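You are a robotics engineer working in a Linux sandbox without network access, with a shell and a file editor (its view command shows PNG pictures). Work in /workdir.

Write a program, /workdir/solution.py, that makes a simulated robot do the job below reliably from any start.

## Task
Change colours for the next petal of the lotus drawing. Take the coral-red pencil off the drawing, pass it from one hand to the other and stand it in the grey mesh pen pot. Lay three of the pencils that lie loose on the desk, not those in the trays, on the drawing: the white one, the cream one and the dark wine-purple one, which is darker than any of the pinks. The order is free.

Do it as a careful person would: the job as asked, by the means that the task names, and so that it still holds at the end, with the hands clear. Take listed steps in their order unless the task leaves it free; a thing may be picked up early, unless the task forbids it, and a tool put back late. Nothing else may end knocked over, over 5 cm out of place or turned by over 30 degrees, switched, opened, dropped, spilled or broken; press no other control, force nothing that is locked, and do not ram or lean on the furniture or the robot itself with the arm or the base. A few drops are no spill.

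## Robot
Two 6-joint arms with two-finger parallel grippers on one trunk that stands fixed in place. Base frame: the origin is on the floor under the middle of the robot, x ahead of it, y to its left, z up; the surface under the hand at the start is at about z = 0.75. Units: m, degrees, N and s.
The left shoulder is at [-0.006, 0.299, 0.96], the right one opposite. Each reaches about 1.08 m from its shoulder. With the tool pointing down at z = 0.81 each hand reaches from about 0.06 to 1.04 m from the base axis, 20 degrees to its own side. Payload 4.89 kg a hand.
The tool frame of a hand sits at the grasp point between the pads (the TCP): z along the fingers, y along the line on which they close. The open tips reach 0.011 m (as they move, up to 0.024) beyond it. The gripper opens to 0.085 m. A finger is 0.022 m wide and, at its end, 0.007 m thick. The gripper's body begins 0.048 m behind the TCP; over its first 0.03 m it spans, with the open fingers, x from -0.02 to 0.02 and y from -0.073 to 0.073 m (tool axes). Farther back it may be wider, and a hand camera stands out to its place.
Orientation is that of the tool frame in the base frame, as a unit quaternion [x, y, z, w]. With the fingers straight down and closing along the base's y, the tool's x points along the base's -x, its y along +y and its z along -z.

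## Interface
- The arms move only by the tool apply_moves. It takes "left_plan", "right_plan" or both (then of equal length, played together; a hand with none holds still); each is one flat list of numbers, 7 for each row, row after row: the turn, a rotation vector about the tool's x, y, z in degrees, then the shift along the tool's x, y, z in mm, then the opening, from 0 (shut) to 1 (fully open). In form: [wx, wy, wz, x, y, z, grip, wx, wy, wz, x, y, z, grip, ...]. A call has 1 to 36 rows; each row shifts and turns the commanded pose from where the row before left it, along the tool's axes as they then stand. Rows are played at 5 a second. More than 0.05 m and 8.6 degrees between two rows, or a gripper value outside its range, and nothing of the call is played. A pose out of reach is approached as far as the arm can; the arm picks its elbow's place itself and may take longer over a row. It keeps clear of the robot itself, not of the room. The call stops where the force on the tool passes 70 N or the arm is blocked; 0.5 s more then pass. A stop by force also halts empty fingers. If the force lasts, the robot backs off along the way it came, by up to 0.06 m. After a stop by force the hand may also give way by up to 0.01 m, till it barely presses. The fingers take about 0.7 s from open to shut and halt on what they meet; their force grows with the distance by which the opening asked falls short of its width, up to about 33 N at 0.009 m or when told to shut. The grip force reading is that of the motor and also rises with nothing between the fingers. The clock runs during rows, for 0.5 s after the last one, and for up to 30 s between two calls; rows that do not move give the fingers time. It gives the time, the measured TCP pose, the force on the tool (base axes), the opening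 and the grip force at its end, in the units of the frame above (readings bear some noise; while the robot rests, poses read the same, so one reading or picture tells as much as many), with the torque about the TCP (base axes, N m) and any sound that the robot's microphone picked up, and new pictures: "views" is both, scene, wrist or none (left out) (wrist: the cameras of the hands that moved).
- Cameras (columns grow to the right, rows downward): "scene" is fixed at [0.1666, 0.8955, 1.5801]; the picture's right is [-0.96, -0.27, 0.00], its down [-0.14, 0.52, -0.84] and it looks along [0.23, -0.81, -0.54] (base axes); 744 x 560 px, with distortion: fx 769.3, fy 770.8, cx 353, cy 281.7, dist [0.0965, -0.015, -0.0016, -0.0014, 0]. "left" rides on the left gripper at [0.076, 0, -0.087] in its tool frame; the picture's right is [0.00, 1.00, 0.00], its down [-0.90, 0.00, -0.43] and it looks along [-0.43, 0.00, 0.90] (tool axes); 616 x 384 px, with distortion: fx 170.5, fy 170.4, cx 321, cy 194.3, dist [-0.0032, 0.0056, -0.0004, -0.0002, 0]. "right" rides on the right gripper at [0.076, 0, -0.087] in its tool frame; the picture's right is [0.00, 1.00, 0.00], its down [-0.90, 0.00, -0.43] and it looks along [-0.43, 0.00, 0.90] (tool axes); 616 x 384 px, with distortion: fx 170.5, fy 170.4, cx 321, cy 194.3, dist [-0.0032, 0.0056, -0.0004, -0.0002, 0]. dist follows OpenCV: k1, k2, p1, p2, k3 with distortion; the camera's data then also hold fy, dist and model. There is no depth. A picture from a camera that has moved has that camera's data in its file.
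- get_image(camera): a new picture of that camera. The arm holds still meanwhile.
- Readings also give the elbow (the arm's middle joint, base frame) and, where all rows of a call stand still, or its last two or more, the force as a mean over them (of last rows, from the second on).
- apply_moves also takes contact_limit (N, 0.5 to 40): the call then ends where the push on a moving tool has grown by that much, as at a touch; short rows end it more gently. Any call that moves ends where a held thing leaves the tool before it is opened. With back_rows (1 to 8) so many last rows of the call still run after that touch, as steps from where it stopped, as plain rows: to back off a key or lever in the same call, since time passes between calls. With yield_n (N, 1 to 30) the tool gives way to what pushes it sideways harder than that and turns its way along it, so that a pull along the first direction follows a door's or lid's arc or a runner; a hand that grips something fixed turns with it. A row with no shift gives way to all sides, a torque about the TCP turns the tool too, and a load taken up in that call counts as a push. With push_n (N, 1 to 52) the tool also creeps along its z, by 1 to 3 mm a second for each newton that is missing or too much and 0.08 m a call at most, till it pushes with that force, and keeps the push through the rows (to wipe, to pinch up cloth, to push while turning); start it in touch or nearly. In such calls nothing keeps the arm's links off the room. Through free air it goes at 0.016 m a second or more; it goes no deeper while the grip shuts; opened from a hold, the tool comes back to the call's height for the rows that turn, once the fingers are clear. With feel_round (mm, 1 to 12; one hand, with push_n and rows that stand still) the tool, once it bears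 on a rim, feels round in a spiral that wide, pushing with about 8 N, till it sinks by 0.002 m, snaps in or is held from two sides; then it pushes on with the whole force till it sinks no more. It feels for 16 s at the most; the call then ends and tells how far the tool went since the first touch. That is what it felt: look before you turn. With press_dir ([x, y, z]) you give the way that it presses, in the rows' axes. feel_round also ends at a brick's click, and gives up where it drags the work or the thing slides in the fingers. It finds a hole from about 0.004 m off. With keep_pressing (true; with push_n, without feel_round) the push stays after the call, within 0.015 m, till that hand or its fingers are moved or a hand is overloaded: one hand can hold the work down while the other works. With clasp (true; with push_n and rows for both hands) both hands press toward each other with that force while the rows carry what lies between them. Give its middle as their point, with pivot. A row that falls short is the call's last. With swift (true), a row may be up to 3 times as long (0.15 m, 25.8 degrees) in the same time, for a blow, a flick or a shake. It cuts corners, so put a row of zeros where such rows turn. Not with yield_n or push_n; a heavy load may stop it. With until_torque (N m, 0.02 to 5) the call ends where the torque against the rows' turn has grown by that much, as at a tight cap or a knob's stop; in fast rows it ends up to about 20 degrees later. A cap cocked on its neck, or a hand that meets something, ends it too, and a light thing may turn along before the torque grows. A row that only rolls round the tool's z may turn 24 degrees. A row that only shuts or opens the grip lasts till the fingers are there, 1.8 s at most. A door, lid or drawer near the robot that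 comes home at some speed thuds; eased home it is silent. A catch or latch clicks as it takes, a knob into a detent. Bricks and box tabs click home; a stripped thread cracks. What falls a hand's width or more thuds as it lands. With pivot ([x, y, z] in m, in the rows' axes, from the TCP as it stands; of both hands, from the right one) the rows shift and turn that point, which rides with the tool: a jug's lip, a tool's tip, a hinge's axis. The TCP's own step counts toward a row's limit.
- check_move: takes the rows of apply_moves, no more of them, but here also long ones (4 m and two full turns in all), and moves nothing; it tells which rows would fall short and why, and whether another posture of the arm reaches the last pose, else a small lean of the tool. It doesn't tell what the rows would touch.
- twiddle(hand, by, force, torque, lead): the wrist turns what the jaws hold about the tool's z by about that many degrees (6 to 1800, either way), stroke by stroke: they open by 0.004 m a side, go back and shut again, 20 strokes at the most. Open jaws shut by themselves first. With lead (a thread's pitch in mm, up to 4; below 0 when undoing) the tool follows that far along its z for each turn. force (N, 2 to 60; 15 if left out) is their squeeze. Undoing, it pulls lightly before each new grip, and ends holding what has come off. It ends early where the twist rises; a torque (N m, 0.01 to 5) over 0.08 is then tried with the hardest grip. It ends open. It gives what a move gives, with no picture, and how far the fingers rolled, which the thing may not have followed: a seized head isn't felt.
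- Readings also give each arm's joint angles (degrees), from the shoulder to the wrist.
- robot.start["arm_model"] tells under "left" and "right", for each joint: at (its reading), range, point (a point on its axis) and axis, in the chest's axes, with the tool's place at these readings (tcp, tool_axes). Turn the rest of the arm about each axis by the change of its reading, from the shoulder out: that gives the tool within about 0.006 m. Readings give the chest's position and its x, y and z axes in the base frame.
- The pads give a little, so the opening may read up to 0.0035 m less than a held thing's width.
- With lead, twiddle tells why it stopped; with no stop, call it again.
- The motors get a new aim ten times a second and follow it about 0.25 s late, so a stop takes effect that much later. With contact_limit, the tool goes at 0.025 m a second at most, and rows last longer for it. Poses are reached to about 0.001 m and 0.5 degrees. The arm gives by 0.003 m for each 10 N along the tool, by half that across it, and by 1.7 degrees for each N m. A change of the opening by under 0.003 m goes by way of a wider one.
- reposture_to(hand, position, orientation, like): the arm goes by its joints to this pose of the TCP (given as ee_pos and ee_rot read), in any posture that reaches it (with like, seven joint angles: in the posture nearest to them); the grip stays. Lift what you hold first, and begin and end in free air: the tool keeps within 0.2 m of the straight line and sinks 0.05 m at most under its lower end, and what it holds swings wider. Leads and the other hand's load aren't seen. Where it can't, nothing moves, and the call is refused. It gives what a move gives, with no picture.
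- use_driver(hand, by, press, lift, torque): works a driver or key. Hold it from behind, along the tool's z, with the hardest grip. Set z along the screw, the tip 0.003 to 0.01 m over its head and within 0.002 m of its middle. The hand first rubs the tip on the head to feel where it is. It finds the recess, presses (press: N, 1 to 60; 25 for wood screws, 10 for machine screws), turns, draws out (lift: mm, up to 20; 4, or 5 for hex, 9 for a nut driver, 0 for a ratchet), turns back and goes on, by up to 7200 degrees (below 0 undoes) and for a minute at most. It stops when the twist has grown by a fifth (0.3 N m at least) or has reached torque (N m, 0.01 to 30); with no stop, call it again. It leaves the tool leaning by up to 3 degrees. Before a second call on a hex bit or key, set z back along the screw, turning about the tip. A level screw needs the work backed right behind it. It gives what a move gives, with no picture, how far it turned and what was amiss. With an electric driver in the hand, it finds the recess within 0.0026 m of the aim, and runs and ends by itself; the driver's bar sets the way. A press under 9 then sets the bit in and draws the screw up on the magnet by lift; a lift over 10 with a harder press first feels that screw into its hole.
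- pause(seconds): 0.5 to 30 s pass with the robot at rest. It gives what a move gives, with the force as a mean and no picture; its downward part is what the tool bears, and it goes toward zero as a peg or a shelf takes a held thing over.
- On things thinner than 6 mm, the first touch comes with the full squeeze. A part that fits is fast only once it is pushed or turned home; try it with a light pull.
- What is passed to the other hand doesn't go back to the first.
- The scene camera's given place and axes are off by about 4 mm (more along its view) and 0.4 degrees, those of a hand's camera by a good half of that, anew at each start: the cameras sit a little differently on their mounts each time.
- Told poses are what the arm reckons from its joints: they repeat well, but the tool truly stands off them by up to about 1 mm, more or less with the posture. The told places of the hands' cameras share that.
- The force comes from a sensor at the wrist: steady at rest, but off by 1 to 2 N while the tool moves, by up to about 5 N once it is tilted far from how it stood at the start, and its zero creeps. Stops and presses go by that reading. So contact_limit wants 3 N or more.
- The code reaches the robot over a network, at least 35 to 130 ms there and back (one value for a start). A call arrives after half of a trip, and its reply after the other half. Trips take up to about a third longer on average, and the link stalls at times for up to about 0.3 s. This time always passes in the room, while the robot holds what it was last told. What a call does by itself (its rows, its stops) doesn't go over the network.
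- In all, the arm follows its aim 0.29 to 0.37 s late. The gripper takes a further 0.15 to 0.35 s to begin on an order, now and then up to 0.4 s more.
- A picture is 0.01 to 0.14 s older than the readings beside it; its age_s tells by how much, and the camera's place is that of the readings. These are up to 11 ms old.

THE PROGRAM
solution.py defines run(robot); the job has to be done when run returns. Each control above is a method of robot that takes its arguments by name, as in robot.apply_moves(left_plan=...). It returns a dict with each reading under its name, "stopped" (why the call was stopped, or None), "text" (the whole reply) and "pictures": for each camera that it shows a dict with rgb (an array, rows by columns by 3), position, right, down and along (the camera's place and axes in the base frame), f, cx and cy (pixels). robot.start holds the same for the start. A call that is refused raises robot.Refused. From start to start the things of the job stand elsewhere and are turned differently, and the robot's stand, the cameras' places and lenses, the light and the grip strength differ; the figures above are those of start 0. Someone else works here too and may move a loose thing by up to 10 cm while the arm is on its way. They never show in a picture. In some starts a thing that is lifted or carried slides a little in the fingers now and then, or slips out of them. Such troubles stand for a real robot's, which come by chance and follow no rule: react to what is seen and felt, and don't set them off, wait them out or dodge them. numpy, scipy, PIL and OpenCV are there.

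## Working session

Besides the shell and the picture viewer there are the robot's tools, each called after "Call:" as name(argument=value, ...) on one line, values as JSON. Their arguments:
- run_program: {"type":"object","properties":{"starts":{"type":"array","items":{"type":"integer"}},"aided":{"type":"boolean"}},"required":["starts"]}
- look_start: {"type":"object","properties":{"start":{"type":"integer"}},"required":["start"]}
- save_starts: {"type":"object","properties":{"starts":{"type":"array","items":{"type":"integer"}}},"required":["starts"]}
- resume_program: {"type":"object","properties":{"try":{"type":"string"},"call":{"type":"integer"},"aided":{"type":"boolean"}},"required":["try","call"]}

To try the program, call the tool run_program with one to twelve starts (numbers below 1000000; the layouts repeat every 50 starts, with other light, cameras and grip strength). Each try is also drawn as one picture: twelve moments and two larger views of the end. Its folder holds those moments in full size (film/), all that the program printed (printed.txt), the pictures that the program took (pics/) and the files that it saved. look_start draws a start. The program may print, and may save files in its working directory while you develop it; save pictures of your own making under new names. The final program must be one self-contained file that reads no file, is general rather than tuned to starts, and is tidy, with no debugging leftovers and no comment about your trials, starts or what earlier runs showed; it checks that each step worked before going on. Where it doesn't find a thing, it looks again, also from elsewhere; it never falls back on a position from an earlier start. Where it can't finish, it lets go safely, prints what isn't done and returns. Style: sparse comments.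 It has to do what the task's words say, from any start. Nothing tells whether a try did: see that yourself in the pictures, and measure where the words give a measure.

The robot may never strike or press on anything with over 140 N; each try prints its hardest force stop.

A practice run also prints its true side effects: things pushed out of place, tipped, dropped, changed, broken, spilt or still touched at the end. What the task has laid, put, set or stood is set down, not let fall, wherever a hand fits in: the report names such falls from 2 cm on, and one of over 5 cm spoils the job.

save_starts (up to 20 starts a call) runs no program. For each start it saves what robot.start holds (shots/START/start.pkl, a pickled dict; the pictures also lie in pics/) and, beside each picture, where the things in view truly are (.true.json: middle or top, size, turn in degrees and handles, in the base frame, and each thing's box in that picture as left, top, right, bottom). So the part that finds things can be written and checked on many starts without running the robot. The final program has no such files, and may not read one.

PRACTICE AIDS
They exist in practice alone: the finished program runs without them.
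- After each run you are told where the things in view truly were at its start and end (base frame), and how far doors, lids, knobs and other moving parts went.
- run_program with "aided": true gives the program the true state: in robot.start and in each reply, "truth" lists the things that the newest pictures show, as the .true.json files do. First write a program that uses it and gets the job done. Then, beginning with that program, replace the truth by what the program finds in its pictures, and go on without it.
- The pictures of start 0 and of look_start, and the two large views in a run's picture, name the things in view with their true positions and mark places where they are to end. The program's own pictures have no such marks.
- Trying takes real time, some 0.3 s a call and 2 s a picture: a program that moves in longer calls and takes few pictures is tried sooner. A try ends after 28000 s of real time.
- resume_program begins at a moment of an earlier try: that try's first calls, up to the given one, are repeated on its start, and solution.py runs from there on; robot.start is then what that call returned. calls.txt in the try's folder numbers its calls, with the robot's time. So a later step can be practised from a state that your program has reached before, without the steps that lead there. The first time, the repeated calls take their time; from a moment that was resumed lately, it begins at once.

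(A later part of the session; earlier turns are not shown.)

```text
truly, at the start (base frame, m): neon coral pencil middle [0.929, -0.215, 0.776], turned -104.0 degrees; pen pot middle [0.471, 0.327, 0.799], turned -107.0 degrees; white pencil middle [0.573, -0.375, 0.754], turned -160.0 degrees; lotus drawing middle [0.946, -0.122, 0.772], its own corners [[0.776, -0.034, 0.772], [0.816, -0.262, 0.772], [1.116, -0.21, 0.772], [1.076, 0.018, 0.772]], 100% lying open; cream pencil middle [0.576, 0.047, 0.754], turned 41.0 degrees; mulberry pencil middle [0.472, -0.177, 0.754], turned 159.0 degrees; tangerine pencil middle [0.676, -0.446, 0.754], turned -88.0 degrees; magenta pencil middle [0.702, -0.438, 0.754], turned -91.0 degrees; rose pink pencil middle [0.728, -0.43, 0.754], turned -87.0 degrees; jet black pencil middle [0.839, -0.416, 0.768], turned 93.0 degrees; peat pencil middle [0.847, -0.415, 0.768], turned 93.0 degrees; iron grey pencil middle [0.855, -0.416, 0.768], turned 93.0 degrees; pumpkin pencil middle [0.767, 0.14, 0.757], turned -104.0 degrees; blush pencil middle [0.775, 0.139, 0.757], turned -104.0 degrees; swatch book cover middle [0.843, -0.444, 0.76], turned to -0.0 degrees (shut 0.0, open 185.0); soot pencil middle [0.863, -0.414, 0.768], turned 93.0 degrees
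truly, at the end (base frame, m): neon coral pencil middle [0.471, 0.341, 0.827], turned -91.0 degrees; pen pot middle [0.471, 0.325, 0.799], turned -107.0 degrees; white pencil middle [0.911, -0.177, 0.776], turned -170.0 degrees; lotus drawing middle [0.946, -0.125, 0.772], its own corners [[0.775, -0.039, 0.772], [0.816, -0.266, 0.772], [1.117, -0.212, 0.772], [1.076, 0.015, 0.772]], 100% lying open; cream pencil middle [0.896, -0.1, 0.776], turned 10.0 degrees; mulberry pencil middle [0.904, -0.14, 0.776], turned -170.0 degrees; carmine pencil middle [0.707, -0.12, 0.754], turned -92.0 degrees; fuchsia pencil middle [0.686, -0.106, 0.754], turned -89.0 degrees; spruce pencil middle [0.826, -0.304, 0.754], turned 28.0 degrees; leaf green pencil middle [0.853, -0.313, 0.754], turned 21.0 degrees; olive green pencil middle [0.842, -0.328, 0.754], turned 21.0 degrees; lemon yellow pencil middle [0.757, 0.005, 0.754], turned -11.0 degrees; forest green pencil middle [0.868, -0.329, 0.754], turned 22.0 degrees; sunflower pencil middle [0.763, 0.013, 0.754], turned -11.0 degrees; burnt umber pencil middle [0.752, 0.024, 0.754], turned -12.0 degrees; rose pink pencil middle [0.728, -0.43, 0.754], turned -87.0 degrees
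truly, parts that move: swatch book cover turns from 0 (shut) to 185 (open) degrees: -0 at the start, -0 to -0 on the way, -0 at the end; binder clip's jaw turns from 0 (shut) to 40 (open) degrees: -0 at the start, -0 to -0 on the way, -0 at the end; sketchbook cover turns from 0 (shut) to 185 (open) degrees: -0 at the start, -0 to -0 on the way, -0 at the end
7   0.7976] 0.0077
PIC laid [('neon coral pencil', [0.471, 0.341, 0.827], -91.0, 55), ('pen pot', [0.471, 0.325, 0.799], -107.0, 0), ('white pencil', [0.91, -0.178, 0.776], -171.0, 1), ('cream pencil', [0.576, 0.047, 0.754], 41.0, 0), ('mulberry pencil', [0.904, -0.14, 0.776], -170.0, 0)]
PIC hover [('neon coral pencil', [0.471, 0.341, 0.827], -91.0, 55), ('pen pot', [0.471, 0.325, 0.799], -107.0, 0), ('white pencil', [0.91, -0.178, 0.776], -171.0, 1), ('cream pencil', [0.576, 0.047, 0.754], 41.0, 0), ('mulberry pencil', [0.904, -0.14, 0.776], -170.0, 0)]
PIC hover [('neon coral pencil', [0.471, 0.341, 0.827], -91.0, 55), ('pen pot', [0.471, 0.325, 0.799], -107.0, 0), ('white pencil', [0.91, -0.178, 0.776], -171.0, 1), ('cream pencil', [0.576, 0.047, 0.754], 41.0, 0), ('mulberry pencil', [0.904, -0.14, 0.776], -170.0, 0)]
   STOP right 122.1 stopped in row 8 (right hand): the force on the tool changed by as much as was asked; the commanded pose now l [0.5764 0.0468 0.7743] 0.022
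touch [0.5764 0.0468 0.7743]
grip 0.0077 22.4 [0.5763 0.0469 0.7753] [-1.1, 0.2, 0.1]
lifted 0.0077 22.3
PIC lifted [('neon coral pencil', [0.471, 0.341, 0.827], -91.0, 55), ('pen pot', [0.471, 0.325, 0.799], -107.0, 0), ('white pencil', [0.91, -0.178, 0.776], -171.0, 1), ('cream pencil', [0.576, 0.046, 0.8], 41.0, 2), ('mulberry pencil', [0.904, -0.14, 0.776], -170.0, 0)]
over [ 0.8961 -0.0992  0.8231] [ 0.89559719 -0.0986125   0.8213    ] 0.0077 [12.5, 68.7, 0.0, 28.5, 97.5, 90.4, 2.5]
PIC over [('neon coral pencil', [0.471, 0.341, 0.827], -91.0, 55), ('pen pot', [0.471, 0.325, 0.799], -107.0, 0), ('white pencil', [0.91, -0.178, 0.776], -171.0, 1), ('cream pencil', [0.896, -0.1, 0.801], 10.0, 2), ('mulberry pencil', [0.904, -0.14, 0.776], -170.0, 0)]
   STOP right 133.1 stopped in row 6 (right hand): the force on the tool changed by as much as was asked; the commanded pose now l [ 0.8952 -0.0991  0.7981] 0.0077
laid [ 0.8952 -0.0991  0.7981] 0.0077
PIC laid [('neon coral pencil', [0.471, 0.341, 0.827], -91.0, 55), ('pen pot', [0.471, 0.325, 0.799], -107.0, 0), ('white pencil', [0.911, -0.177, 0.776], -170.0, 0), ('cream pencil', [0.896, -0.1, 0.776], 10.0, 1), ('mulberry pencil', [0.904, -0.14, 0.776], -170.0, 0)]
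PIC end [('neon coral pencil', [0.471, 0.341, 0.827], -91.0, 55), ('pen pot', [0.471, 0.325, 0.799], -107.0, 0), ('white pencil', [0.911, -0.177, 0.776], -170.0, 0), ('cream pencil', [0.896, -0.1, 0.776], 10.0, 1), ('mulberry pencil', [0.904, -0.14, 0.776], -170.0, 0)]

start 5: the program ran to its end; ended at 135 s after 102 calls; force stops 0; side effects: none; picture: runs/006_start5/film.png
truly, at the start (base frame, m): neon coral pencil middle [0.829, -0.165, 0.776], turned -104.0 degrees; pen pot middle [0.494, 0.238, 0.799], turned 72.0 degrees; white pencil middle [0.349, -0.269, 0.754], turned 91.0 degrees; lotus drawing middle [0.846, -0.072, 0.772], its own corners [[0.676, 0.016, 0.772], [0.716, -0.212, 0.772], [1.016, -0.159, 0.772], [0.976, 0.068, 0.772]], 100% lying open; cream pencil middle [0.45, 0.126, 0.754], turned -167.0 degrees; mulberry pencil middle [0.34, -0.002, 0.754], turned 170.0 degrees; carmine pencil middle [0.607, -0.07, 0.754], turned -92.0 degrees; fuchsia pencil middle [0.586, -0.056, 0.754], turned -89.0 degrees; spruce pencil middle [0.726, -0.254, 0.754], turned 28.0 degrees; magenta pencil middle [0.602, -0.388, 0.754], turned -91.0 degrees; tangerine pencil middle [0.576, -0.396, 0.754], turned -88.0 degrees; rose pink pencil middle [0.628, -0.38, 0.754], turned -87.0 degrees; olive green pencil middle [0.742, -0.278, 0.754], turned 21.0 degrees; leaf green pencil middle [0.753, -0.263, 0.754], turned 21.0 degrees; jet black pencil middle [0.739, -0.366, 0.768], turned 93.0 degrees; forest green pencil middle [0.768, -0.279, 0.754], turned 23.0 degrees
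truly, at the end (base frame, m): neon coral pencil middle [0.495, 0.253, 0.827], turned -90.0 degrees; pen pot middle [0.494, 0.236, 0.799], turned 72.0 degrees; white pencil middle [0.813, -0.126, 0.776], turned 10.0 degrees; lotus drawing middle [0.847, -0.075, 0.772], its own corners [[0.677, 0.011, 0.772], [0.718, -0.216, 0.772], [1.018, -0.161, 0.772], [0.977, 0.066, 0.772]], 100% lying open; cream pencil middle [0.798, -0.047, 0.776], turned -169.0 degrees; mulberry pencil middle [0.805, -0.087, 0.776], turned -169.0 degrees; spruce pencil middle [0.726, -0.254, 0.754], turned 28.0 degrees; leaf green pencil middle [0.753, -0.263, 0.754], turned 21.0 degrees; olive green pencil middle [0.742, -0.278, 0.754], turned 21.0 degrees; forest green pencil middle [0.768, -0.279, 0.754], turned 23.0 degrees; jet black pencil middle [0.739, -0.366, 0.768], turned 93.0 degrees; peat pencil middle [0.747, -0.365, 0.768], turned 93.0 degrees; iron grey pencil middle [0.755, -0.365, 0.768], turned 93.0 degrees; soot pencil middle [0.763, -0.364, 0.768], turned 93.0 degrees; carmine pencil middle [0.607, -0.07, 0.754], turned -92.0 degrees; onyx pencil middle [0.771, -0.363, 0.768], turned 93.0 degrees
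truly, parts that move: sketchbook cover turns from 0 (shut) to 185 (open) degrees: -0 at the start, -0 to -0 on the way, -0 at the end
77  0.7973] 0.0076
PIC laid [('neon coral pencil', [0.495, 0.253, 0.827], -90.0, 55), ('pen pot', [0.494, 0.236, 0.799], 72.0, 0), ('white pencil', [0.812, -0.127, 0.776], 12.0, 3), ('cream pencil', [0.45, 0.126, 0.754], -167.0, 0), ('mulberry pencil', [0.805, -0.087, 0.776], -170.0, 1)]
PIC hover [('neon coral pencil', [0.495, 0.253, 0.827], -90.0, 55), ('pen pot', [0.494, 0.236, 0.799], 72.0, 0), ('white pencil', [0.812, -0.127, 0.776], 12.0, 3), ('cream pencil', [0.45, 0.126, 0.754], -167.0, 0), ('mulberry pencil', [0.805, -0.087, 0.776], -170.0, 1)]
PIC hover [('neon coral pencil', [0.495, 0.253, 0.827], -90.0, 55), ('pen pot', [0.494, 0.236, 0.799], 72.0, 0), ('white pencil', [0.812, -0.127, 0.776], 12.0, 3), ('cream pencil', [0.45, 0.126, 0.754], -167.0, 0), ('mulberry pencil', [0.805, -0.087, 0.776], -170.0, 1)]
   STOP right 119.0 stopped in row 8 (right hand): the force on the tool changed by as much as was asked; the commanded pose now l [0.4499 0.126  0.7741] 0.0215
touch [0.4499 0.126  0.7741]
grip 0.0076 36.2 [0.4498 0.1262 0.7751] [-0.3, 0.3, 0.3]
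lifted 0.0076 36.3
PIC lifted [('neon coral pencil', [0.495, 0.253, 0.827], -90.0, 55), ('pen pot', [0.494, 0.236, 0.799], 72.0, 0), ('white pencil', [0.812, -0.127, 0.776], 12.0, 3), ('cream pencil', [0.45, 0.126, 0.8], -167.0, 1), ('mulberry pencil', [0.805, -0.087, 0.776], -170.0, 1)]
over [ 0.7976 -0.0475  0.8219] [ 0.79692623 -0.04868852  0.8213    ] 0.0076 [17.5, 55.1, 0.0, 55.8, 111.1, 90.1, 6.8]
PIC over [('neon coral pencil', [0.495, 0.253, 0.827], -90.0, 55), ('pen pot', [0.494, 0.236, 0.799], 72.0, 0), ('white pencil', [0.812, -0.127, 0.776], 12.0, 3), ('cream pencil', [0.798, -0.047, 0.8], -169.0, 1), ('mulberry pencil', [0.805, -0.087, 0.776], -170.0, 1)]
   STOP right 129.7 stopped in row 5 (right hand): the force on the tool changed by as much as was asked; the commanded pose now l [ 0.7975 -0.0476  0.7976] 0.0076
laid [ 0.7975 -0.0476  0.7976] 0.0076
PIC laid [('neon coral pencil', [0.495, 0.253, 0.827], -90.0, 55), ('pen pot', [0.494, 0.236, 0.799], 72.0, 0), ('white pencil', [0.813, -0.126, 0.776], 10.0, 3), ('cream pencil', [0.798, -0.047, 0.776], -169.0, 1), ('mulberry pencil', [0.805, -0.087, 0.776], -169.0, 1)]
PIC end [('neon coral pencil', [0.495, 0.253, 0.827], -90.0, 55), ('pen pot', [0.494, 0.236, 0.799], 72.0, 0), ('white pencil', [0.813, -0.126, 0.776], 10.0, 3), ('cream pencil', [0.798, -0.047, 0.776], -169.0, 1), ('mulberry pencil', [0.805, -0.087, 0.776], -169.0, 1)]

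start 7: the program ran to its end; ended at 139 s after 102 calls; force stops 0; side effects: none; picture: runs/006_start7/film.png
truly, at the start (base frame, m): neon coral pencil middle [0.879, -0.265, 0.776], turned -104.0 degrees; pen pot middle [0.386, 0.179, 0.799], turned -109.0 degrees; white pencil middle [0.429, -0.456, 0.754], turned -66.0 degrees; lotus drawing middle [0.896, -0.172, 0.772], its own corners [[0.726, -0.084, 0.772], [0.766, -0.312, 0.772], [1.066, -0.26, 0.772], [1.026, -0.032, 0.772]], 100% lying open; cream pencil middle [0.506, -0.04, 0.754], turned -95.0 degrees; mulberry pencil middle [0.42, -0.009, 0.754], turned 54.0 degrees; pumpkin pencil middle [0.717, 0.09, 0.757], turned -104.0 degrees; blush pencil middle [0.725, 0.089, 0.757], turned -104.0 degrees; amber pencil middle [0.706, -0.01, 0.754], turned -12.0 degrees; burnt umber pencil middle [0.702, -0.026, 0.754], turned -12.0 degrees; peach pencil middle [0.733, 0.086, 0.757], turned -104.0 degrees; salmon pencil middle [0.741, 0.084, 0.757], turned -104.0 degrees; lemon yellow pencil middle [0.707, -0.045, 0.754], turned -11.0 degrees; sunflower pencil middle [0.713, -0.037, 0.754], turned -11.0 degrees; yellow ochre pencil middle [0.727, -0.023, 0.754], turned -12.0 degrees; jasmine yellow pencil middle [0.788, 0.072, 0.757], turned -104.0 degrees
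truly, at the end (base frame, m): neon coral pencil middle [0.385, 0.194, 0.826], turned -87.0 degrees; pen pot middle [0.386, 0.178, 0.799], turned -109.0 degrees; white pencil middle [0.861, -0.228, 0.776], turned 11.0 degrees; lotus drawing middle [0.897, -0.174, 0.772], its own corners [[0.726, -0.087, 0.772], [0.767, -0.315, 0.772], [1.067, -0.261, 0.772], [1.026, -0.033, 0.772]], 100% lying open; cream pencil middle [0.845, -0.146, 0.776], turned -170.0 degrees; mulberry pencil middle [0.854, -0.186, 0.776], turned 11.0 degrees; carmine pencil middle [0.657, -0.17, 0.754], turned -92.0 degrees; fuchsia pencil middle [0.636, -0.156, 0.754], turned -89.0 degrees; lemon yellow pencil middle [0.707, -0.045, 0.754], turned -11.0 degrees; sunflower pencil middle [0.713, -0.037, 0.754], turned -11.0 degrees; burnt umber pencil middle [0.702, -0.026, 0.754], turned -12.0 degrees; spruce pencil middle [0.776, -0.354, 0.754], turned 28.0 degrees; yellow ochre pencil middle [0.727, -0.023, 0.754], turned -12.0 degrees; sketchbook cover middle [0.9, -0.18, 0.771], turned to -0.0 degrees (shut 0.0, open 185.0); amber pencil middle [0.706, -0.01, 0.754], turned -12.0 degrees; leaf green pencil middle [0.803, -0.363, 0.754], turned 21.0 degrees
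truly, parts that move: binder clip's jaw turns from 0 (shut) to 40 (open) degrees: -0 at the start, -0 to -0 on the way, -0 at the end; binder clip's jaw turns from 0 (shut) to 40 (open) degrees: -0 at the start, -0 to -0 on the way, -0 at the end; binder clip's jaw turns from 0 (shut) to 40 (open) degrees: -0 at the start, -0 to -0 on the way, -0 at the end; sketchbook cover turns from 0 (shut) to 185 (open) degrees: -0 at the start, -0 to -0 on the way, -0 at the end; swatch book cover turns from 0 (shut) to 185 (open) degrees: -0 at the start, -0 to -0 on the way, -0 at the end
 ] 0.0076
PIC laid [('neon coral pencil', [0.385, 0.194, 0.826], -87.0, 55), ('pen pot', [0.386, 0.178, 0.799], -109.0, 0), ('white pencil', [0.859, -0.225, 0.776], 10.0, 2), ('cream pencil', [0.506, -0.04, 0.754], -95.0, 0), ('mulberry pencil', [0.852, -0.183, 0.776], 10.0, 1)]
PIC hover [('neon coral pencil', [0.385, 0.194, 0.826], -87.0, 55), ('pen pot', [0.386, 0.178, 0.799], -109.0, 0), ('white pencil', [0.859, -0.225, 0.776], 10.0, 2), ('cream pencil', [0.506, -0.04, 0.754], -95.0, 0), ('mulberry pencil', [0.852, -0.183, 0.776], 10.0, 1)]
PIC hover [('neon coral pencil', [0.385, 0.194, 0.826], -87.0, 55), ('pen pot', [0.386, 0.178, 0.799], -109.0, 0), ('white pencil', [0.859, -0.225, 0.776], 10.0, 2), ('cream pencil', [0.506, -0.04, 0.754], -95.0, 0), ('mulberry pencil', [0.852, -0.183, 0.776], 10.0, 1)]
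   STOP right 122.9 stopped in row 8 (right hand): the force on the tool changed by as much as was asked; the commanded pose now l [ 0.5064 -0.0402  0.7738] 0.0217
touch [ 0.5064 -0.0402  0.7738]
grip 0.0076 36.6 [ 0.5063 -0.0401  0.7751] [0.0, -0.6, 0.6]
lifted 0.0076 36.1
PIC lifted [('neon coral pencil', [0.385, 0.194, 0.826], -87.0, 55), ('pen pot', [0.386, 0.178, 0.799], -109.0, 0), ('white pencil', [0.859, -0.225, 0.776], 10.0, 2), ('cream pencil', [0.506, -0.04, 0.8], -95.0, 1), ('mulberry pencil', [0.852, -0.183, 0.776], 10.0, 1)]
over [ 0.8459 -0.1447  0.8212] [ 0.8454336  -0.14469962  0.8214    ] 0.0076 [10.0, 56.2, 0.0, 53.7, 109.8, 89.9, 0.0]
PIC over [('neon coral pencil', [0.385, 0.194, 0.826], -87.0, 55), ('pen pot', [0.386, 0.178, 0.799], -109.0, 0), ('white pencil', [0.859, -0.225, 0.776], 10.0, 2), ('cream pencil', [0.845, -0.144, 0.8], -170.0, 2), ('mulberry pencil', [0.852, -0.183, 0.776], 10.0, 1)]
   STOP right 133.7 stopped in row 6 (right hand): the force on the tool changed by as much as was asked; the commanded pose now l [ 0.8459 -0.1447  0.7968] 0.0076
laid [ 0.8459 -0.1447  0.7968] 0.0076
PIC laid [('neon coral pencil', [0.385, 0.194, 0.826], -87.0, 55), ('pen pot', [0.386, 0.178, 0.799], -109.0, 0), ('white pencil', [0.861, -0.228, 0.776], 11.0, 6), ('cream pencil', [0.845, -0.146, 0.776], -170.0, 3), ('mulberry pencil', [0.854, -0.186, 0.776], 11.0, 0)]
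PIC end [('neon coral pencil', [0.385, 0.194, 0.826], -87.0, 55), ('pen pot', [0.386, 0.178, 0.799], -109.0, 0), ('white pencil', [0.861, -0.228, 0.776], 11.0, 6), ('cream pencil', [0.845, -0.146, 0.776], -170.0, 3), ('mulberry pencil', [0.854, -0.186, 0.776], 11.0, 0)]

start 9: the program ran to its end; ended at 140 s after 102 calls; force stops 0; side effects: none; picture: runs/006_start9/film.png
truly, at the start (base frame, m): neon coral pencil middle [0.829, -0.265, 0.776], turned -104.0 degrees; pen pot middle [0.536, 0.382, 0.799], turned 37.0 degrees; white pencil middle [0.322, -0.232, 0.754], turned -144.0 degrees; lotus drawing middle [0.846, -0.172, 0.772], its own corners [[0.676, -0.084, 0.772], [0.716, -0.312, 0.772], [1.016, -0.259, 0.772], [0.976, -0.032, 0.772]], 100% lying open; cream pencil middle [0.34, 0.028, 0.754], turned -111.0 degrees; mulberry pencil middle [0.488, -0.212, 0.754], turned -63.0 degrees; pumpkin pencil middle [0.667, 0.09, 0.757], turned -104.0 degrees; blush pencil middle [0.675, 0.089, 0.757], turned -104.0 degrees; peach pencil middle [0.683, 0.086, 0.757], turned -104.0 degrees; salmon pencil middle [0.691, 0.085, 0.757], turned -104.0 degrees; jet black pencil middle [0.739, -0.466, 0.768], turned 93.0 degrees; peat pencil middle [0.747, -0.465, 0.768], turned 93.0 degrees; iron grey pencil middle [0.755, -0.465, 0.768], turned 93.0 degrees; soot pencil middle [0.763, -0.464, 0.768], turned 93.0 degrees; rose pink pencil middle [0.628, -0.48, 0.754], turned -87.0 degrees; onyx pencil middle [0.771, -0.463, 0.768], turned 93.0 degrees
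truly, at the end (base frame, m): neon coral pencil middle [0.536, 0.397, 0.826], turned -90.0 degrees; pen pot middle [0.536, 0.381, 0.799], turned 37.0 degrees; white pencil middle [0.807, -0.221, 0.776], turned -172.0 degrees; lotus drawing middle [0.846, -0.169, 0.772], its own corners [[0.676, -0.081, 0.772], [0.715, -0.308, 0.772], [1.015, -0.258, 0.772], [0.977, -0.03, 0.772]], 100% lying open; cream pencil middle [0.795, -0.14, 0.776], turned -170.0 degrees; mulberry pencil middle [0.803, -0.181, 0.776], turned 8.0 degrees; carmine pencil middle [0.607, -0.17, 0.754], turned -92.0 degrees; fuchsia pencil middle [0.586, -0.156, 0.754], turned -89.0 degrees; sketchbook cover middle [0.85, -0.18, 0.771], turned to -0.0 degrees (shut 0.0, open 185.0); sketchbook middle [0.85, -0.18, 0.76], turned -90.0 degrees; spruce pencil middle [0.726, -0.354, 0.754], turned 28.0 degrees; lemon yellow pencil middle [0.657, -0.045, 0.754], turned -11.0 degrees; sunflower pencil middle [0.663, -0.037, 0.754], turned -11.0 degrees; leaf green pencil middle [0.753, -0.363, 0.754], turned 21.0 degrees; yellow ochre pencil middle [0.677, -0.023, 0.754], turned -12.0 degrees; burnt umber pencil middle [0.652, -0.026, 0.754], turned -12.0 degrees
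truly, parts that move: binder clip's jaw turns from 0 (shut) to 40 (open) degrees: -0 at the start, -0 to -0 on the way, -0 at the end; swatch book cover turns from 0 (shut) to 185 (open) degrees: -0 at the start, -0 to -0 on the way, -0 at the end; sketchbook cover turns from 0 (shut) to 185 (open) degrees: -0 at the start, -0 to -0 on the way, -0 at the end; binder clip's jaw turns from 0 (shut) to 40 (open) degrees: -0 at the start, -0 to -0 on the way, -0 at the end; binder clip's jaw turns from 0 (shut) to 40 (open) degrees: -0 at the start, -0 to -0 on the way, -0 at the end
-0.1848  0.799 ] 0.0075
PIC laid [('neon coral pencil', [0.536, 0.397, 0.826], -90.0, 55), ('pen pot', [0.536, 0.381, 0.799], 37.0, 0), ('white pencil', [0.808, -0.219, 0.776], -171.0, 7), ('cream pencil', [0.34, 0.028, 0.754], -111.0, 0), ('mulberry pencil', [0.803, -0.181, 0.776], 9.0, 1)]
PIC hover [('neon coral pencil', [0.536, 0.397, 0.826], -90.0, 55), ('pen pot', [0.536, 0.381, 0.799], 37.0, 0), ('white pencil', [0.808, -0.219, 0.776], -171.0, 7), ('cream pencil', [0.34, 0.028, 0.754], -111.0, 0), ('mulberry pencil', [0.803, -0.181, 0.776], 9.0, 1)]
PIC hover [('neon coral pencil', [0.536, 0.397, 0.826], -90.0, 55), ('pen pot', [0.536, 0.381, 0.799], 37.0, 0), ('white pencil', [0.808, -0.219, 0.776], -171.0, 7), ('cream pencil', [0.34, 0.028, 0.754], -111.0, 0), ('mulberry pencil', [0.803, -0.181, 0.776], 9.0, 1)]
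   STOP right 122.8 stopped in row 8 (right hand): the force on the tool changed by as much as was asked; the commanded pose now l [0.3396 0.0286 0.7751] 0.0215
touch [0.3396 0.0286 0.7751]
grip 0.0075 34.6 [0.3398 0.0287 0.7764] [0.7, 0.1, -0.2]
lifted 0.0075 33.9
PIC lifted [('neon coral pencil', [0.536, 0.397, 0.826], -90.0, 55), ('pen pot', [0.536, 0.381, 0.799], 37.0, 0), ('white pencil', [0.808, -0.219, 0.776], -171.0, 7), ('cream pencil', [0.339, 0.028, 0.799], -111.0, 1), ('mulberry pencil', [0.803, -0.181, 0.776], 9.0, 1)]
over [ 0.7958 -0.1409  0.8225] [ 0.79537293 -0.14184716  0.8217    ] 0.0075 [11.0, 49.3, 0.0, 66.9, 116.5, 90.1, 1.3]
PIC over [('neon coral pencil', [0.536, 0.397, 0.826], -90.0, 55), ('pen pot', [0.536, 0.381, 0.799], 37.0, 0), ('white pencil', [0.808, -0.219, 0.776], -171.0, 7), ('cream pencil', [0.795, -0.14, 0.799], -170.0, 0), ('mulberry pencil', [0.803, -0.181, 0.776], 9.0, 1)]
   STOP right 134.6 stopped in row 5 (right hand): the force on the tool changed by as much as was asked; the commanded pose now l [ 0.7959 -0.1411  0.7993] 0.0075
laid [ 0.7959 -0.1411  0.7993] 0.0075
PIC laid [('neon coral pencil', [0.536, 0.397, 0.826], -90.0, 55), ('pen pot', [0.536, 0.381, 0.799], 37.0, 0), ('white pencil', [0.807, -0.221, 0.776], -172.0, 9), ('cream pencil', [0.795, -0.14, 0.776], -170.0, 1), ('mulberry pencil', [0.803, -0.181, 0.776], 8.0, 0)]
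PIC end [('neon coral pencil', [0.536, 0.397, 0.826], -90.0, 55), ('pen pot', [0.536, 0.381, 0.799], 37.0, 0), ('white pencil', [0.807, -0.221, 0.776], -172.0, 9), ('cream pencil', [0.795, -0.14, 0.776], -170.0, 1), ('mulberry pencil', [0.803, -0.181, 0.776], 8.0, 0)]

start 11: the program ran to its end; ended at 146 s after 102 calls; force stops 0; side effects: none; picture: runs/006_start11/film.png
truly, at the start (base frame, m): neon coral pencil middle [0.879, -0.165, 0.776], turned -104.0 degrees; pen pot middle [0.564, 0.492, 0.799], turned -148.0 degrees; white pencil middle [0.514, -0.334, 0.754], turned -66.0 degrees; lotus drawing middle [0.896, -0.072, 0.772], its own corners [[0.726, 0.016, 0.772], [0.766, -0.212, 0.772], [1.066, -0.16, 0.772], [1.026, 0.068, 0.772]], 100% lying open; cream pencil middle [0.538, 0.137, 0.754], turned 126.0 degrees; mulberry pencil middle [0.376, 0.035, 0.754], turned 62.0 degrees; fuchsia pencil middle [0.636, -0.056, 0.754], turned -89.0 degrees; carmine pencil middle [0.657, -0.07, 0.754], turned -92.0 degrees
truly, at the end (base frame, m): neon coral pencil middle [0.563, 0.507, 0.826], turned -90.0 degrees; pen pot middle [0.564, 0.49, 0.799], turned -148.0 degrees; white pencil middle [0.86, -0.127, 0.776], turned 12.0 degrees; lotus drawing middle [0.896, -0.075, 0.772], its own corners [[0.724, 0.01, 0.772], [0.767, -0.217, 0.772], [1.067, -0.16, 0.772], [1.024, 0.067, 0.772]], 100% lying open; cream pencil middle [0.845, -0.05, 0.776], turned 11.0 degrees; mulberry pencil middle [0.853, -0.09, 0.776], turned 10.0 degrees; spruce pencil middle [0.776, -0.254, 0.754], turned 28.0 degrees; olive green pencil middle [0.792, -0.278, 0.754], turned 21.0 degrees; leaf green pencil middle [0.803, -0.263, 0.754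], turned 21.0 degrees; carmine pencil middle [0.657, -0.07, 0.754], turned -92.0 degrees; forest green pencil middle [0.818, -0.279, 0.754], turned 22.0 degrees; fuchsia pencil middle [0.636, -0.056, 0.754], turned -89.0 degrees; jet black pencil middle [0.789, -0.366, 0.768], turned 93.0 degrees; peat pencil middle [0.797, -0.365, 0.768], turned 93.0 degrees; iron grey pencil middle [0.805, -0.366, 0.768], turned 93.0 degrees; soot pencil middle [0.813, -0.364, 0.768], turned 93.0 degrees
truly, parts that move: sketchbook cover turns from 0 (shut) to 185 (open) degrees: -0 at the start, -0 to -0 on the way, -0 at the end; binder clip's jaw turns from 0 (shut) to 40 (open) degrees: -0 at the start, -0 to -0 on the way, -0 at the end; binder clip's jaw turns from 0 (shut) to 40 (open) degrees: -0 at the start, -0 to -0 on the way, -0 at the end; swatch book cover turns from 0 (shut) to 185 (open) degrees: -0 at the start, -0 to -0 on the way, -0 at the end
0.0076
laid [ 0.8529 -0.0902  0.7972] 0.0076
PIC laid [('neon coral pencil', [0.563, 0.507, 0.826], -90.0, 55), ('pen pot', [0.564, 0.49, 0.799], -148.0, 0), ('white pencil', [0.861, -0.129, 0.776], 9.0, 1), ('cream pencil', [0.538, 0.137, 0.754], 126.0, 0), ('mulberry pencil', [0.853, -0.09, 0.776], 11.0, 1)]
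PIC hover [('neon coral pencil', [0.563, 0.507, 0.826], -90.0, 55), ('pen pot', [0.564, 0.49, 0.799], -148.0, 0), ('white pencil', [0.861, -0.129, 0.776], 9.0, 1), ('cream pencil', [0.538, 0.137, 0.754], 126.0, 0), ('mulberry pencil', [0.853, -0.09, 0.776], 11.0, 1)]
PIC hover [('neon coral pencil', [0.563, 0.507, 0.826], -90.0, 55), ('pen pot', [0.564, 0.49, 0.799], -148.0, 0), ('white pencil', [0.861, -0.129, 0.776], 9.0, 1), ('cream pencil', [0.538, 0.137, 0.754], 126.0, 0), ('mulberry pencil', [0.853, -0.09, 0.776], 11.0, 1)]
   STOP right 127.5 stopped in row 9 (right hand): the force on the tool changed by as much as was asked; the commanded pose now l [0.5379 0.1373 0.7739] 0.0215
touch [0.5379 0.1373 0.7739]
grip 0.0076 39.3 [0.5378 0.1371 0.7752] [0.9, 0.2, 0.6]
lifted 0.0076 39.9
PIC lifted [('neon coral pencil', [0.563, 0.507, 0.826], -90.0, 55), ('pen pot', [0.564, 0.49, 0.799], -148.0, 0), ('white pencil', [0.861, -0.129, 0.776], 9.0, 1), ('cream pencil', [0.538, 0.137, 0.8], 126.0, 0), ('mulberry pencil', [0.853, -0.09, 0.776], 11.0, 1)]
over [ 0.845  -0.0509  0.8226] [ 0.84517449 -0.05067815  0.821     ] 0.0076 [16.3, 62.1, 0.0, 41.9, 104.3, 90.1, 5.2]
PIC over [('neon coral pencil', [0.563, 0.507, 0.826], -90.0, 55), ('pen pot', [0.564, 0.49, 0.799], -148.0, 0), ('white pencil', [0.861, -0.129, 0.776], 9.0, 1), ('cream pencil', [0.845, -0.051, 0.801], 11.0, 0), ('mulberry pencil', [0.853, -0.09, 0.776], 11.0, 1)]
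   STOP right 140.3 stopped in row 7 (right hand): the force on the tool changed by as much as was asked; the commanded pose now l [ 0.8456 -0.0505  0.7976] 0.0076
laid [ 0.8456 -0.0505  0.7976] 0.0076
PIC laid [('neon coral pencil', [0.563, 0.507, 0.826], -90.0, 55), ('pen pot', [0.564, 0.49, 0.799], -148.0, 0), ('white pencil', [0.86, -0.127, 0.776], 12.0, 23), ('cream pencil', [0.845, -0.05, 0.776], 11.0, 1), ('mulberry pencil', [0.853, -0.09, 0.776], 10.0, 2)]
PIC end [('neon coral pencil', [0.563, 0.507, 0.826], -90.0, 55), ('pen pot', [0.564, 0.49, 0.799], -148.0, 0), ('white pencil', [0.86, -0.127, 0.776], 12.0, 23), ('cream pencil', [0.845, -0.05, 0.776], 11.0, 1), ('mulberry pencil', [0.853, -0.09, 0.776], 10.0, 2)]

start 16: the program ran to its end; ended at 129 s after 102 calls; force stops 0; side effects: none; picture: runs/006_start16/film.png
truly, at the start (base frame, m): neon coral pencil middle [0.829, -0.265, 0.776], turned -104.0 degrees; pen pot middle [0.444, 0.187, 0.799], turned -60.0 degrees; white pencil middle [0.517, -0.337, 0.754], turned 113.0 degrees; lotus drawing middle [0.846, -0.172, 0.772], its own corners [[0.676, -0.084, 0.772], [0.716, -0.312, 0.772], [1.016, -0.26, 0.772], [0.976, -0.032, 0.772]], 100% lying open; cream pencil middle [0.53, 0.088, 0.754], turned -4.0 degrees; mulberry pencil middle [0.44, -0.147, 0.754], turned -4.0 degrees; rose pink pencil middle [0.628, -0.48, 0.754], turned -87.0 degrees; magenta pencil middle [0.602, -0.488, 0.754], turned -91.0 degrees; jet black pencil middle [0.739, -0.466, 0.768], turned 93.0 degrees; peat pencil middle [0.747, -0.465, 0.768], turned 93.0 degrees; tangerine pencil middle [0.576, -0.496, 0.754], turned -88.0 degrees; iron grey pencil middle [0.755, -0.466, 0.768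], turned 93.0 degrees; soot pencil middle [0.763, -0.464, 0.768], turned 93.0 degrees; onyx pencil middle [0.771, -0.463, 0.768], turned 93.0 degrees; swatch book cover middle [0.743, -0.494, 0.76], turned to -0.0 degrees (shut 0.0, open 185.0); charcoal pencil middle [0.779, -0.464, 0.768], turned 93.0 degrees
truly, at the end (base frame, m): neon coral pencil middle [0.444, 0.202, 0.826], turned -90.0 degrees; pen pot middle [0.444, 0.186, 0.799], turned -60.0 degrees; white pencil middle [0.811, -0.228, 0.776], turned -171.0 degrees; lotus drawing middle [0.847, -0.174, 0.772], its own corners [[0.675, -0.089, 0.772], [0.718, -0.316, 0.772], [1.018, -0.26, 0.772], [0.975, -0.033, 0.772]], 100% lying open; cream pencil middle [0.797, -0.147, 0.776], turned 11.0 degrees; mulberry pencil middle [0.803, -0.19, 0.776], turned 11.0 degrees; carmine pencil middle [0.607, -0.17, 0.754], turned -92.0 degrees; fuchsia pencil middle [0.586, -0.156, 0.754], turned -89.0 degrees; sketchbook cover middle [0.85, -0.18, 0.771], turned to -0.0 degrees (shut 0.0, open 185.0); sketchbook middle [0.85, -0.18, 0.76], turned -90.0 degrees; spruce pencil middle [0.726, -0.354, 0.754], turned 28.0 degrees; lemon yellow pencil middle [0.657, -0.045, 0.754], turned -11.0 degrees; sunflower pencil middle [0.663, -0.037, 0.754], turned -11.0 degrees; leaf green pencil middle [0.753, -0.363, 0.754], turned 21.0 degrees; yellow ochre pencil middle [0.677, -0.023, 0.754], turned -12.0 degrees; burnt umber pencil middle [0.652, -0.026, 0.754], turned -12.0 degrees
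truly, parts that move: swatch book cover turns from 0 (shut) to 185 (open) degrees: -0 at the start, -0 to -0 on the way, -0 at the end; binder clip's jaw turns from 0 (shut) to 40 (open) degrees: -0 at the start, -0 to -0 on the way, -0 at the end; sketchbook cover turns from 0 (shut) to 185 (open) degrees: -0 at the start, -0 to -0 on the way, -0 at the end
0.8028 -0.1848  0.7975] 0.0075
PIC laid [('neon coral pencil', [0.444, 0.202, 0.826], -90.0, 54), ('pen pot', [0.444, 0.186, 0.799], -60.0, 0), ('white pencil', [0.81, -0.227, 0.776], -171.0, 1), ('cream pencil', [0.53, 0.088, 0.754], -4.0, 0), ('mulberry pencil', [0.803, -0.186, 0.776], 10.0, 1)]
PIC hover [('neon coral pencil', [0.444, 0.202, 0.826], -90.0, 54), ('pen pot', [0.444, 0.186, 0.799], -60.0, 0), ('white pencil', [0.81, -0.227, 0.776], -171.0, 1), ('cream pencil', [0.53, 0.088, 0.754], -4.0, 0), ('mulberry pencil', [0.803, -0.186, 0.776], 10.0, 1)]
PIC hover [('neon coral pencil', [0.444, 0.202, 0.826], -90.0, 54), ('pen pot', [0.444, 0.186, 0.799], -60.0, 0), ('white pencil', [0.81, -0.227, 0.776], -171.0, 1), ('cream pencil', [0.53, 0.088, 0.754], -4.0, 0), ('mulberry pencil', [0.803, -0.186, 0.776], 10.0, 1)]
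   STOP right 113.8 stopped in row 8 (right hand): the force on the tool changed by as much as was asked; the commanded pose now l [0.5296 0.0884 0.7743] 0.0216
touch [0.5296 0.0884 0.7743]
grip 0.0075 33.8 [0.5298 0.0883 0.7753] [-0.3, -0.4, -0.1]
lifted 0.0075 34.2
PIC lifted [('neon coral pencil', [0.444, 0.202, 0.826], -90.0, 54), ('pen pot', [0.444, 0.186, 0.799], -60.0, 0), ('white pencil', [0.81, -0.227, 0.776], -171.0, 1), ('cream pencil', [0.53, 0.088, 0.8], -4.0, 1), ('mulberry pencil', [0.803, -0.186, 0.776], 10.0, 1)]
over [ 0.797  -0.1454  0.8219] [ 0.7960114  -0.14602547  0.821     ] 0.0075 [10.5, 49.4, 0.0, 66.7, 116.2, 89.7, 0.2]
PIC over [('neon coral pencil', [0.444, 0.202, 0.826], -90.0, 54), ('pen pot', [0.444, 0.186, 0.799], -60.0, 0), ('white pencil', [0.81, -0.227, 0.776], -171.0, 1), ('cream pencil', [0.798, -0.145, 0.8], 10.0, 1), ('mulberry pencil', [0.803, -0.186, 0.776], 10.0, 1)]
   STOP right 124.3 stopped in row 5 (right hand): the force on the tool changed by as much as was asked; the commanded pose now l [ 0.7969 -0.1456  0.7977] 0.0075
laid [ 0.7969 -0.1456  0.7977] 0.0075
PIC laid [('neon coral pencil', [0.444, 0.202, 0.826], -90.0, 54), ('pen pot', [0.444, 0.186, 0.799], -60.0, 0), ('white pencil', [0.811, -0.228, 0.776], -171.0, 5), ('cream pencil', [0.797, -0.147, 0.776], 11.0, 1), ('mulberry pencil', [0.803, -0.19, 0.776], 11.0, 2)]
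PIC end [('neon coral pencil', [0.444, 0.202, 0.826], -90.0, 54), ('pen pot', [0.444, 0.186, 0.799], -60.0, 0), ('white pencil', [0.811, -0.228, 0.776], -171.0, 5), ('cream pencil', [0.797, -0.147, 0.776], 11.0, 1), ('mulberry pencil', [0.803, -0.19, 0.776], 11.0, 2)]

start 17: the program ran to its end; ended at 137 s after 102 calls; force stops 0; side effects: none; picture: runs/006_start17/film.png
truly, at the start (base frame, m): neon coral pencil middle [0.929, -0.215, 0.776], turned -104.0 degrees; pen pot middle [0.462, 0.399, 0.799], turned -65.0 degrees; white pencil middle [0.458, -0.374, 0.754], turned 140.0 degrees; lotus drawing middle [0.946, -0.122, 0.772], its own corners [[0.776, -0.034, 0.772], [0.816, -0.262, 0.772], [1.116, -0.21, 0.772], [1.076, 0.018, 0.772]], 100% lying open; cream pencil middle [0.762, -0.123, 0.754], turned -96.0 degrees; mulberry pencil middle [0.446, -0.157, 0.754], turned 47.0 degrees; pumpkin pencil middle [0.767, 0.14, 0.757], turned -104.0 degrees; blush pencil middle [0.775, 0.139, 0.757], turned -104.0 degrees; peach pencil middle [0.783, 0.136, 0.757], turned -104.0 degrees
truly, at the end (base frame, m): neon coral pencil middle [0.464, 0.414, 0.826], turned -90.0 degrees; pen pot middle [0.463, 0.397, 0.799], turned -65.0 degrees; white pencil middle [0.909, -0.171, 0.776], turned -171.0 degrees; lotus drawing middle [0.946, -0.12, 0.772], its own corners [[0.777, -0.031, 0.772], [0.814, -0.258, 0.772], [1.115, -0.208, 0.772], [1.077, 0.019, 0.772]], 100% lying open; cream pencil middle [0.896, -0.093, 0.776], turned -170.0 degrees; mulberry pencil middle [0.903, -0.132, 0.776], turned 10.0 degrees; carmine pencil middle [0.707, -0.12, 0.754], turned -92.0 degrees; fuchsia pencil middle [0.686, -0.106, 0.754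], turned -89.0 degrees; spruce pencil middle [0.826, -0.304, 0.754], turned 28.0 degrees; olive green pencil middle [0.842, -0.328, 0.754], turned 21.0 degrees; leaf green pencil middle [0.853, -0.313, 0.754], turned 21.0 degrees; lemon yellow pencil middle [0.757, 0.005, 0.754], turned -11.0 degrees; forest green pencil middle [0.868, -0.329, 0.754], turned 22.0 degrees; sunflower pencil middle [0.763, 0.013, 0.754], turned -11.0 degrees; burnt umber pencil middle [0.752, 0.024, 0.754], turned -12.0 degrees; rose pink pencil middle [0.728, -0.43, 0.754], turned -87.0 degrees
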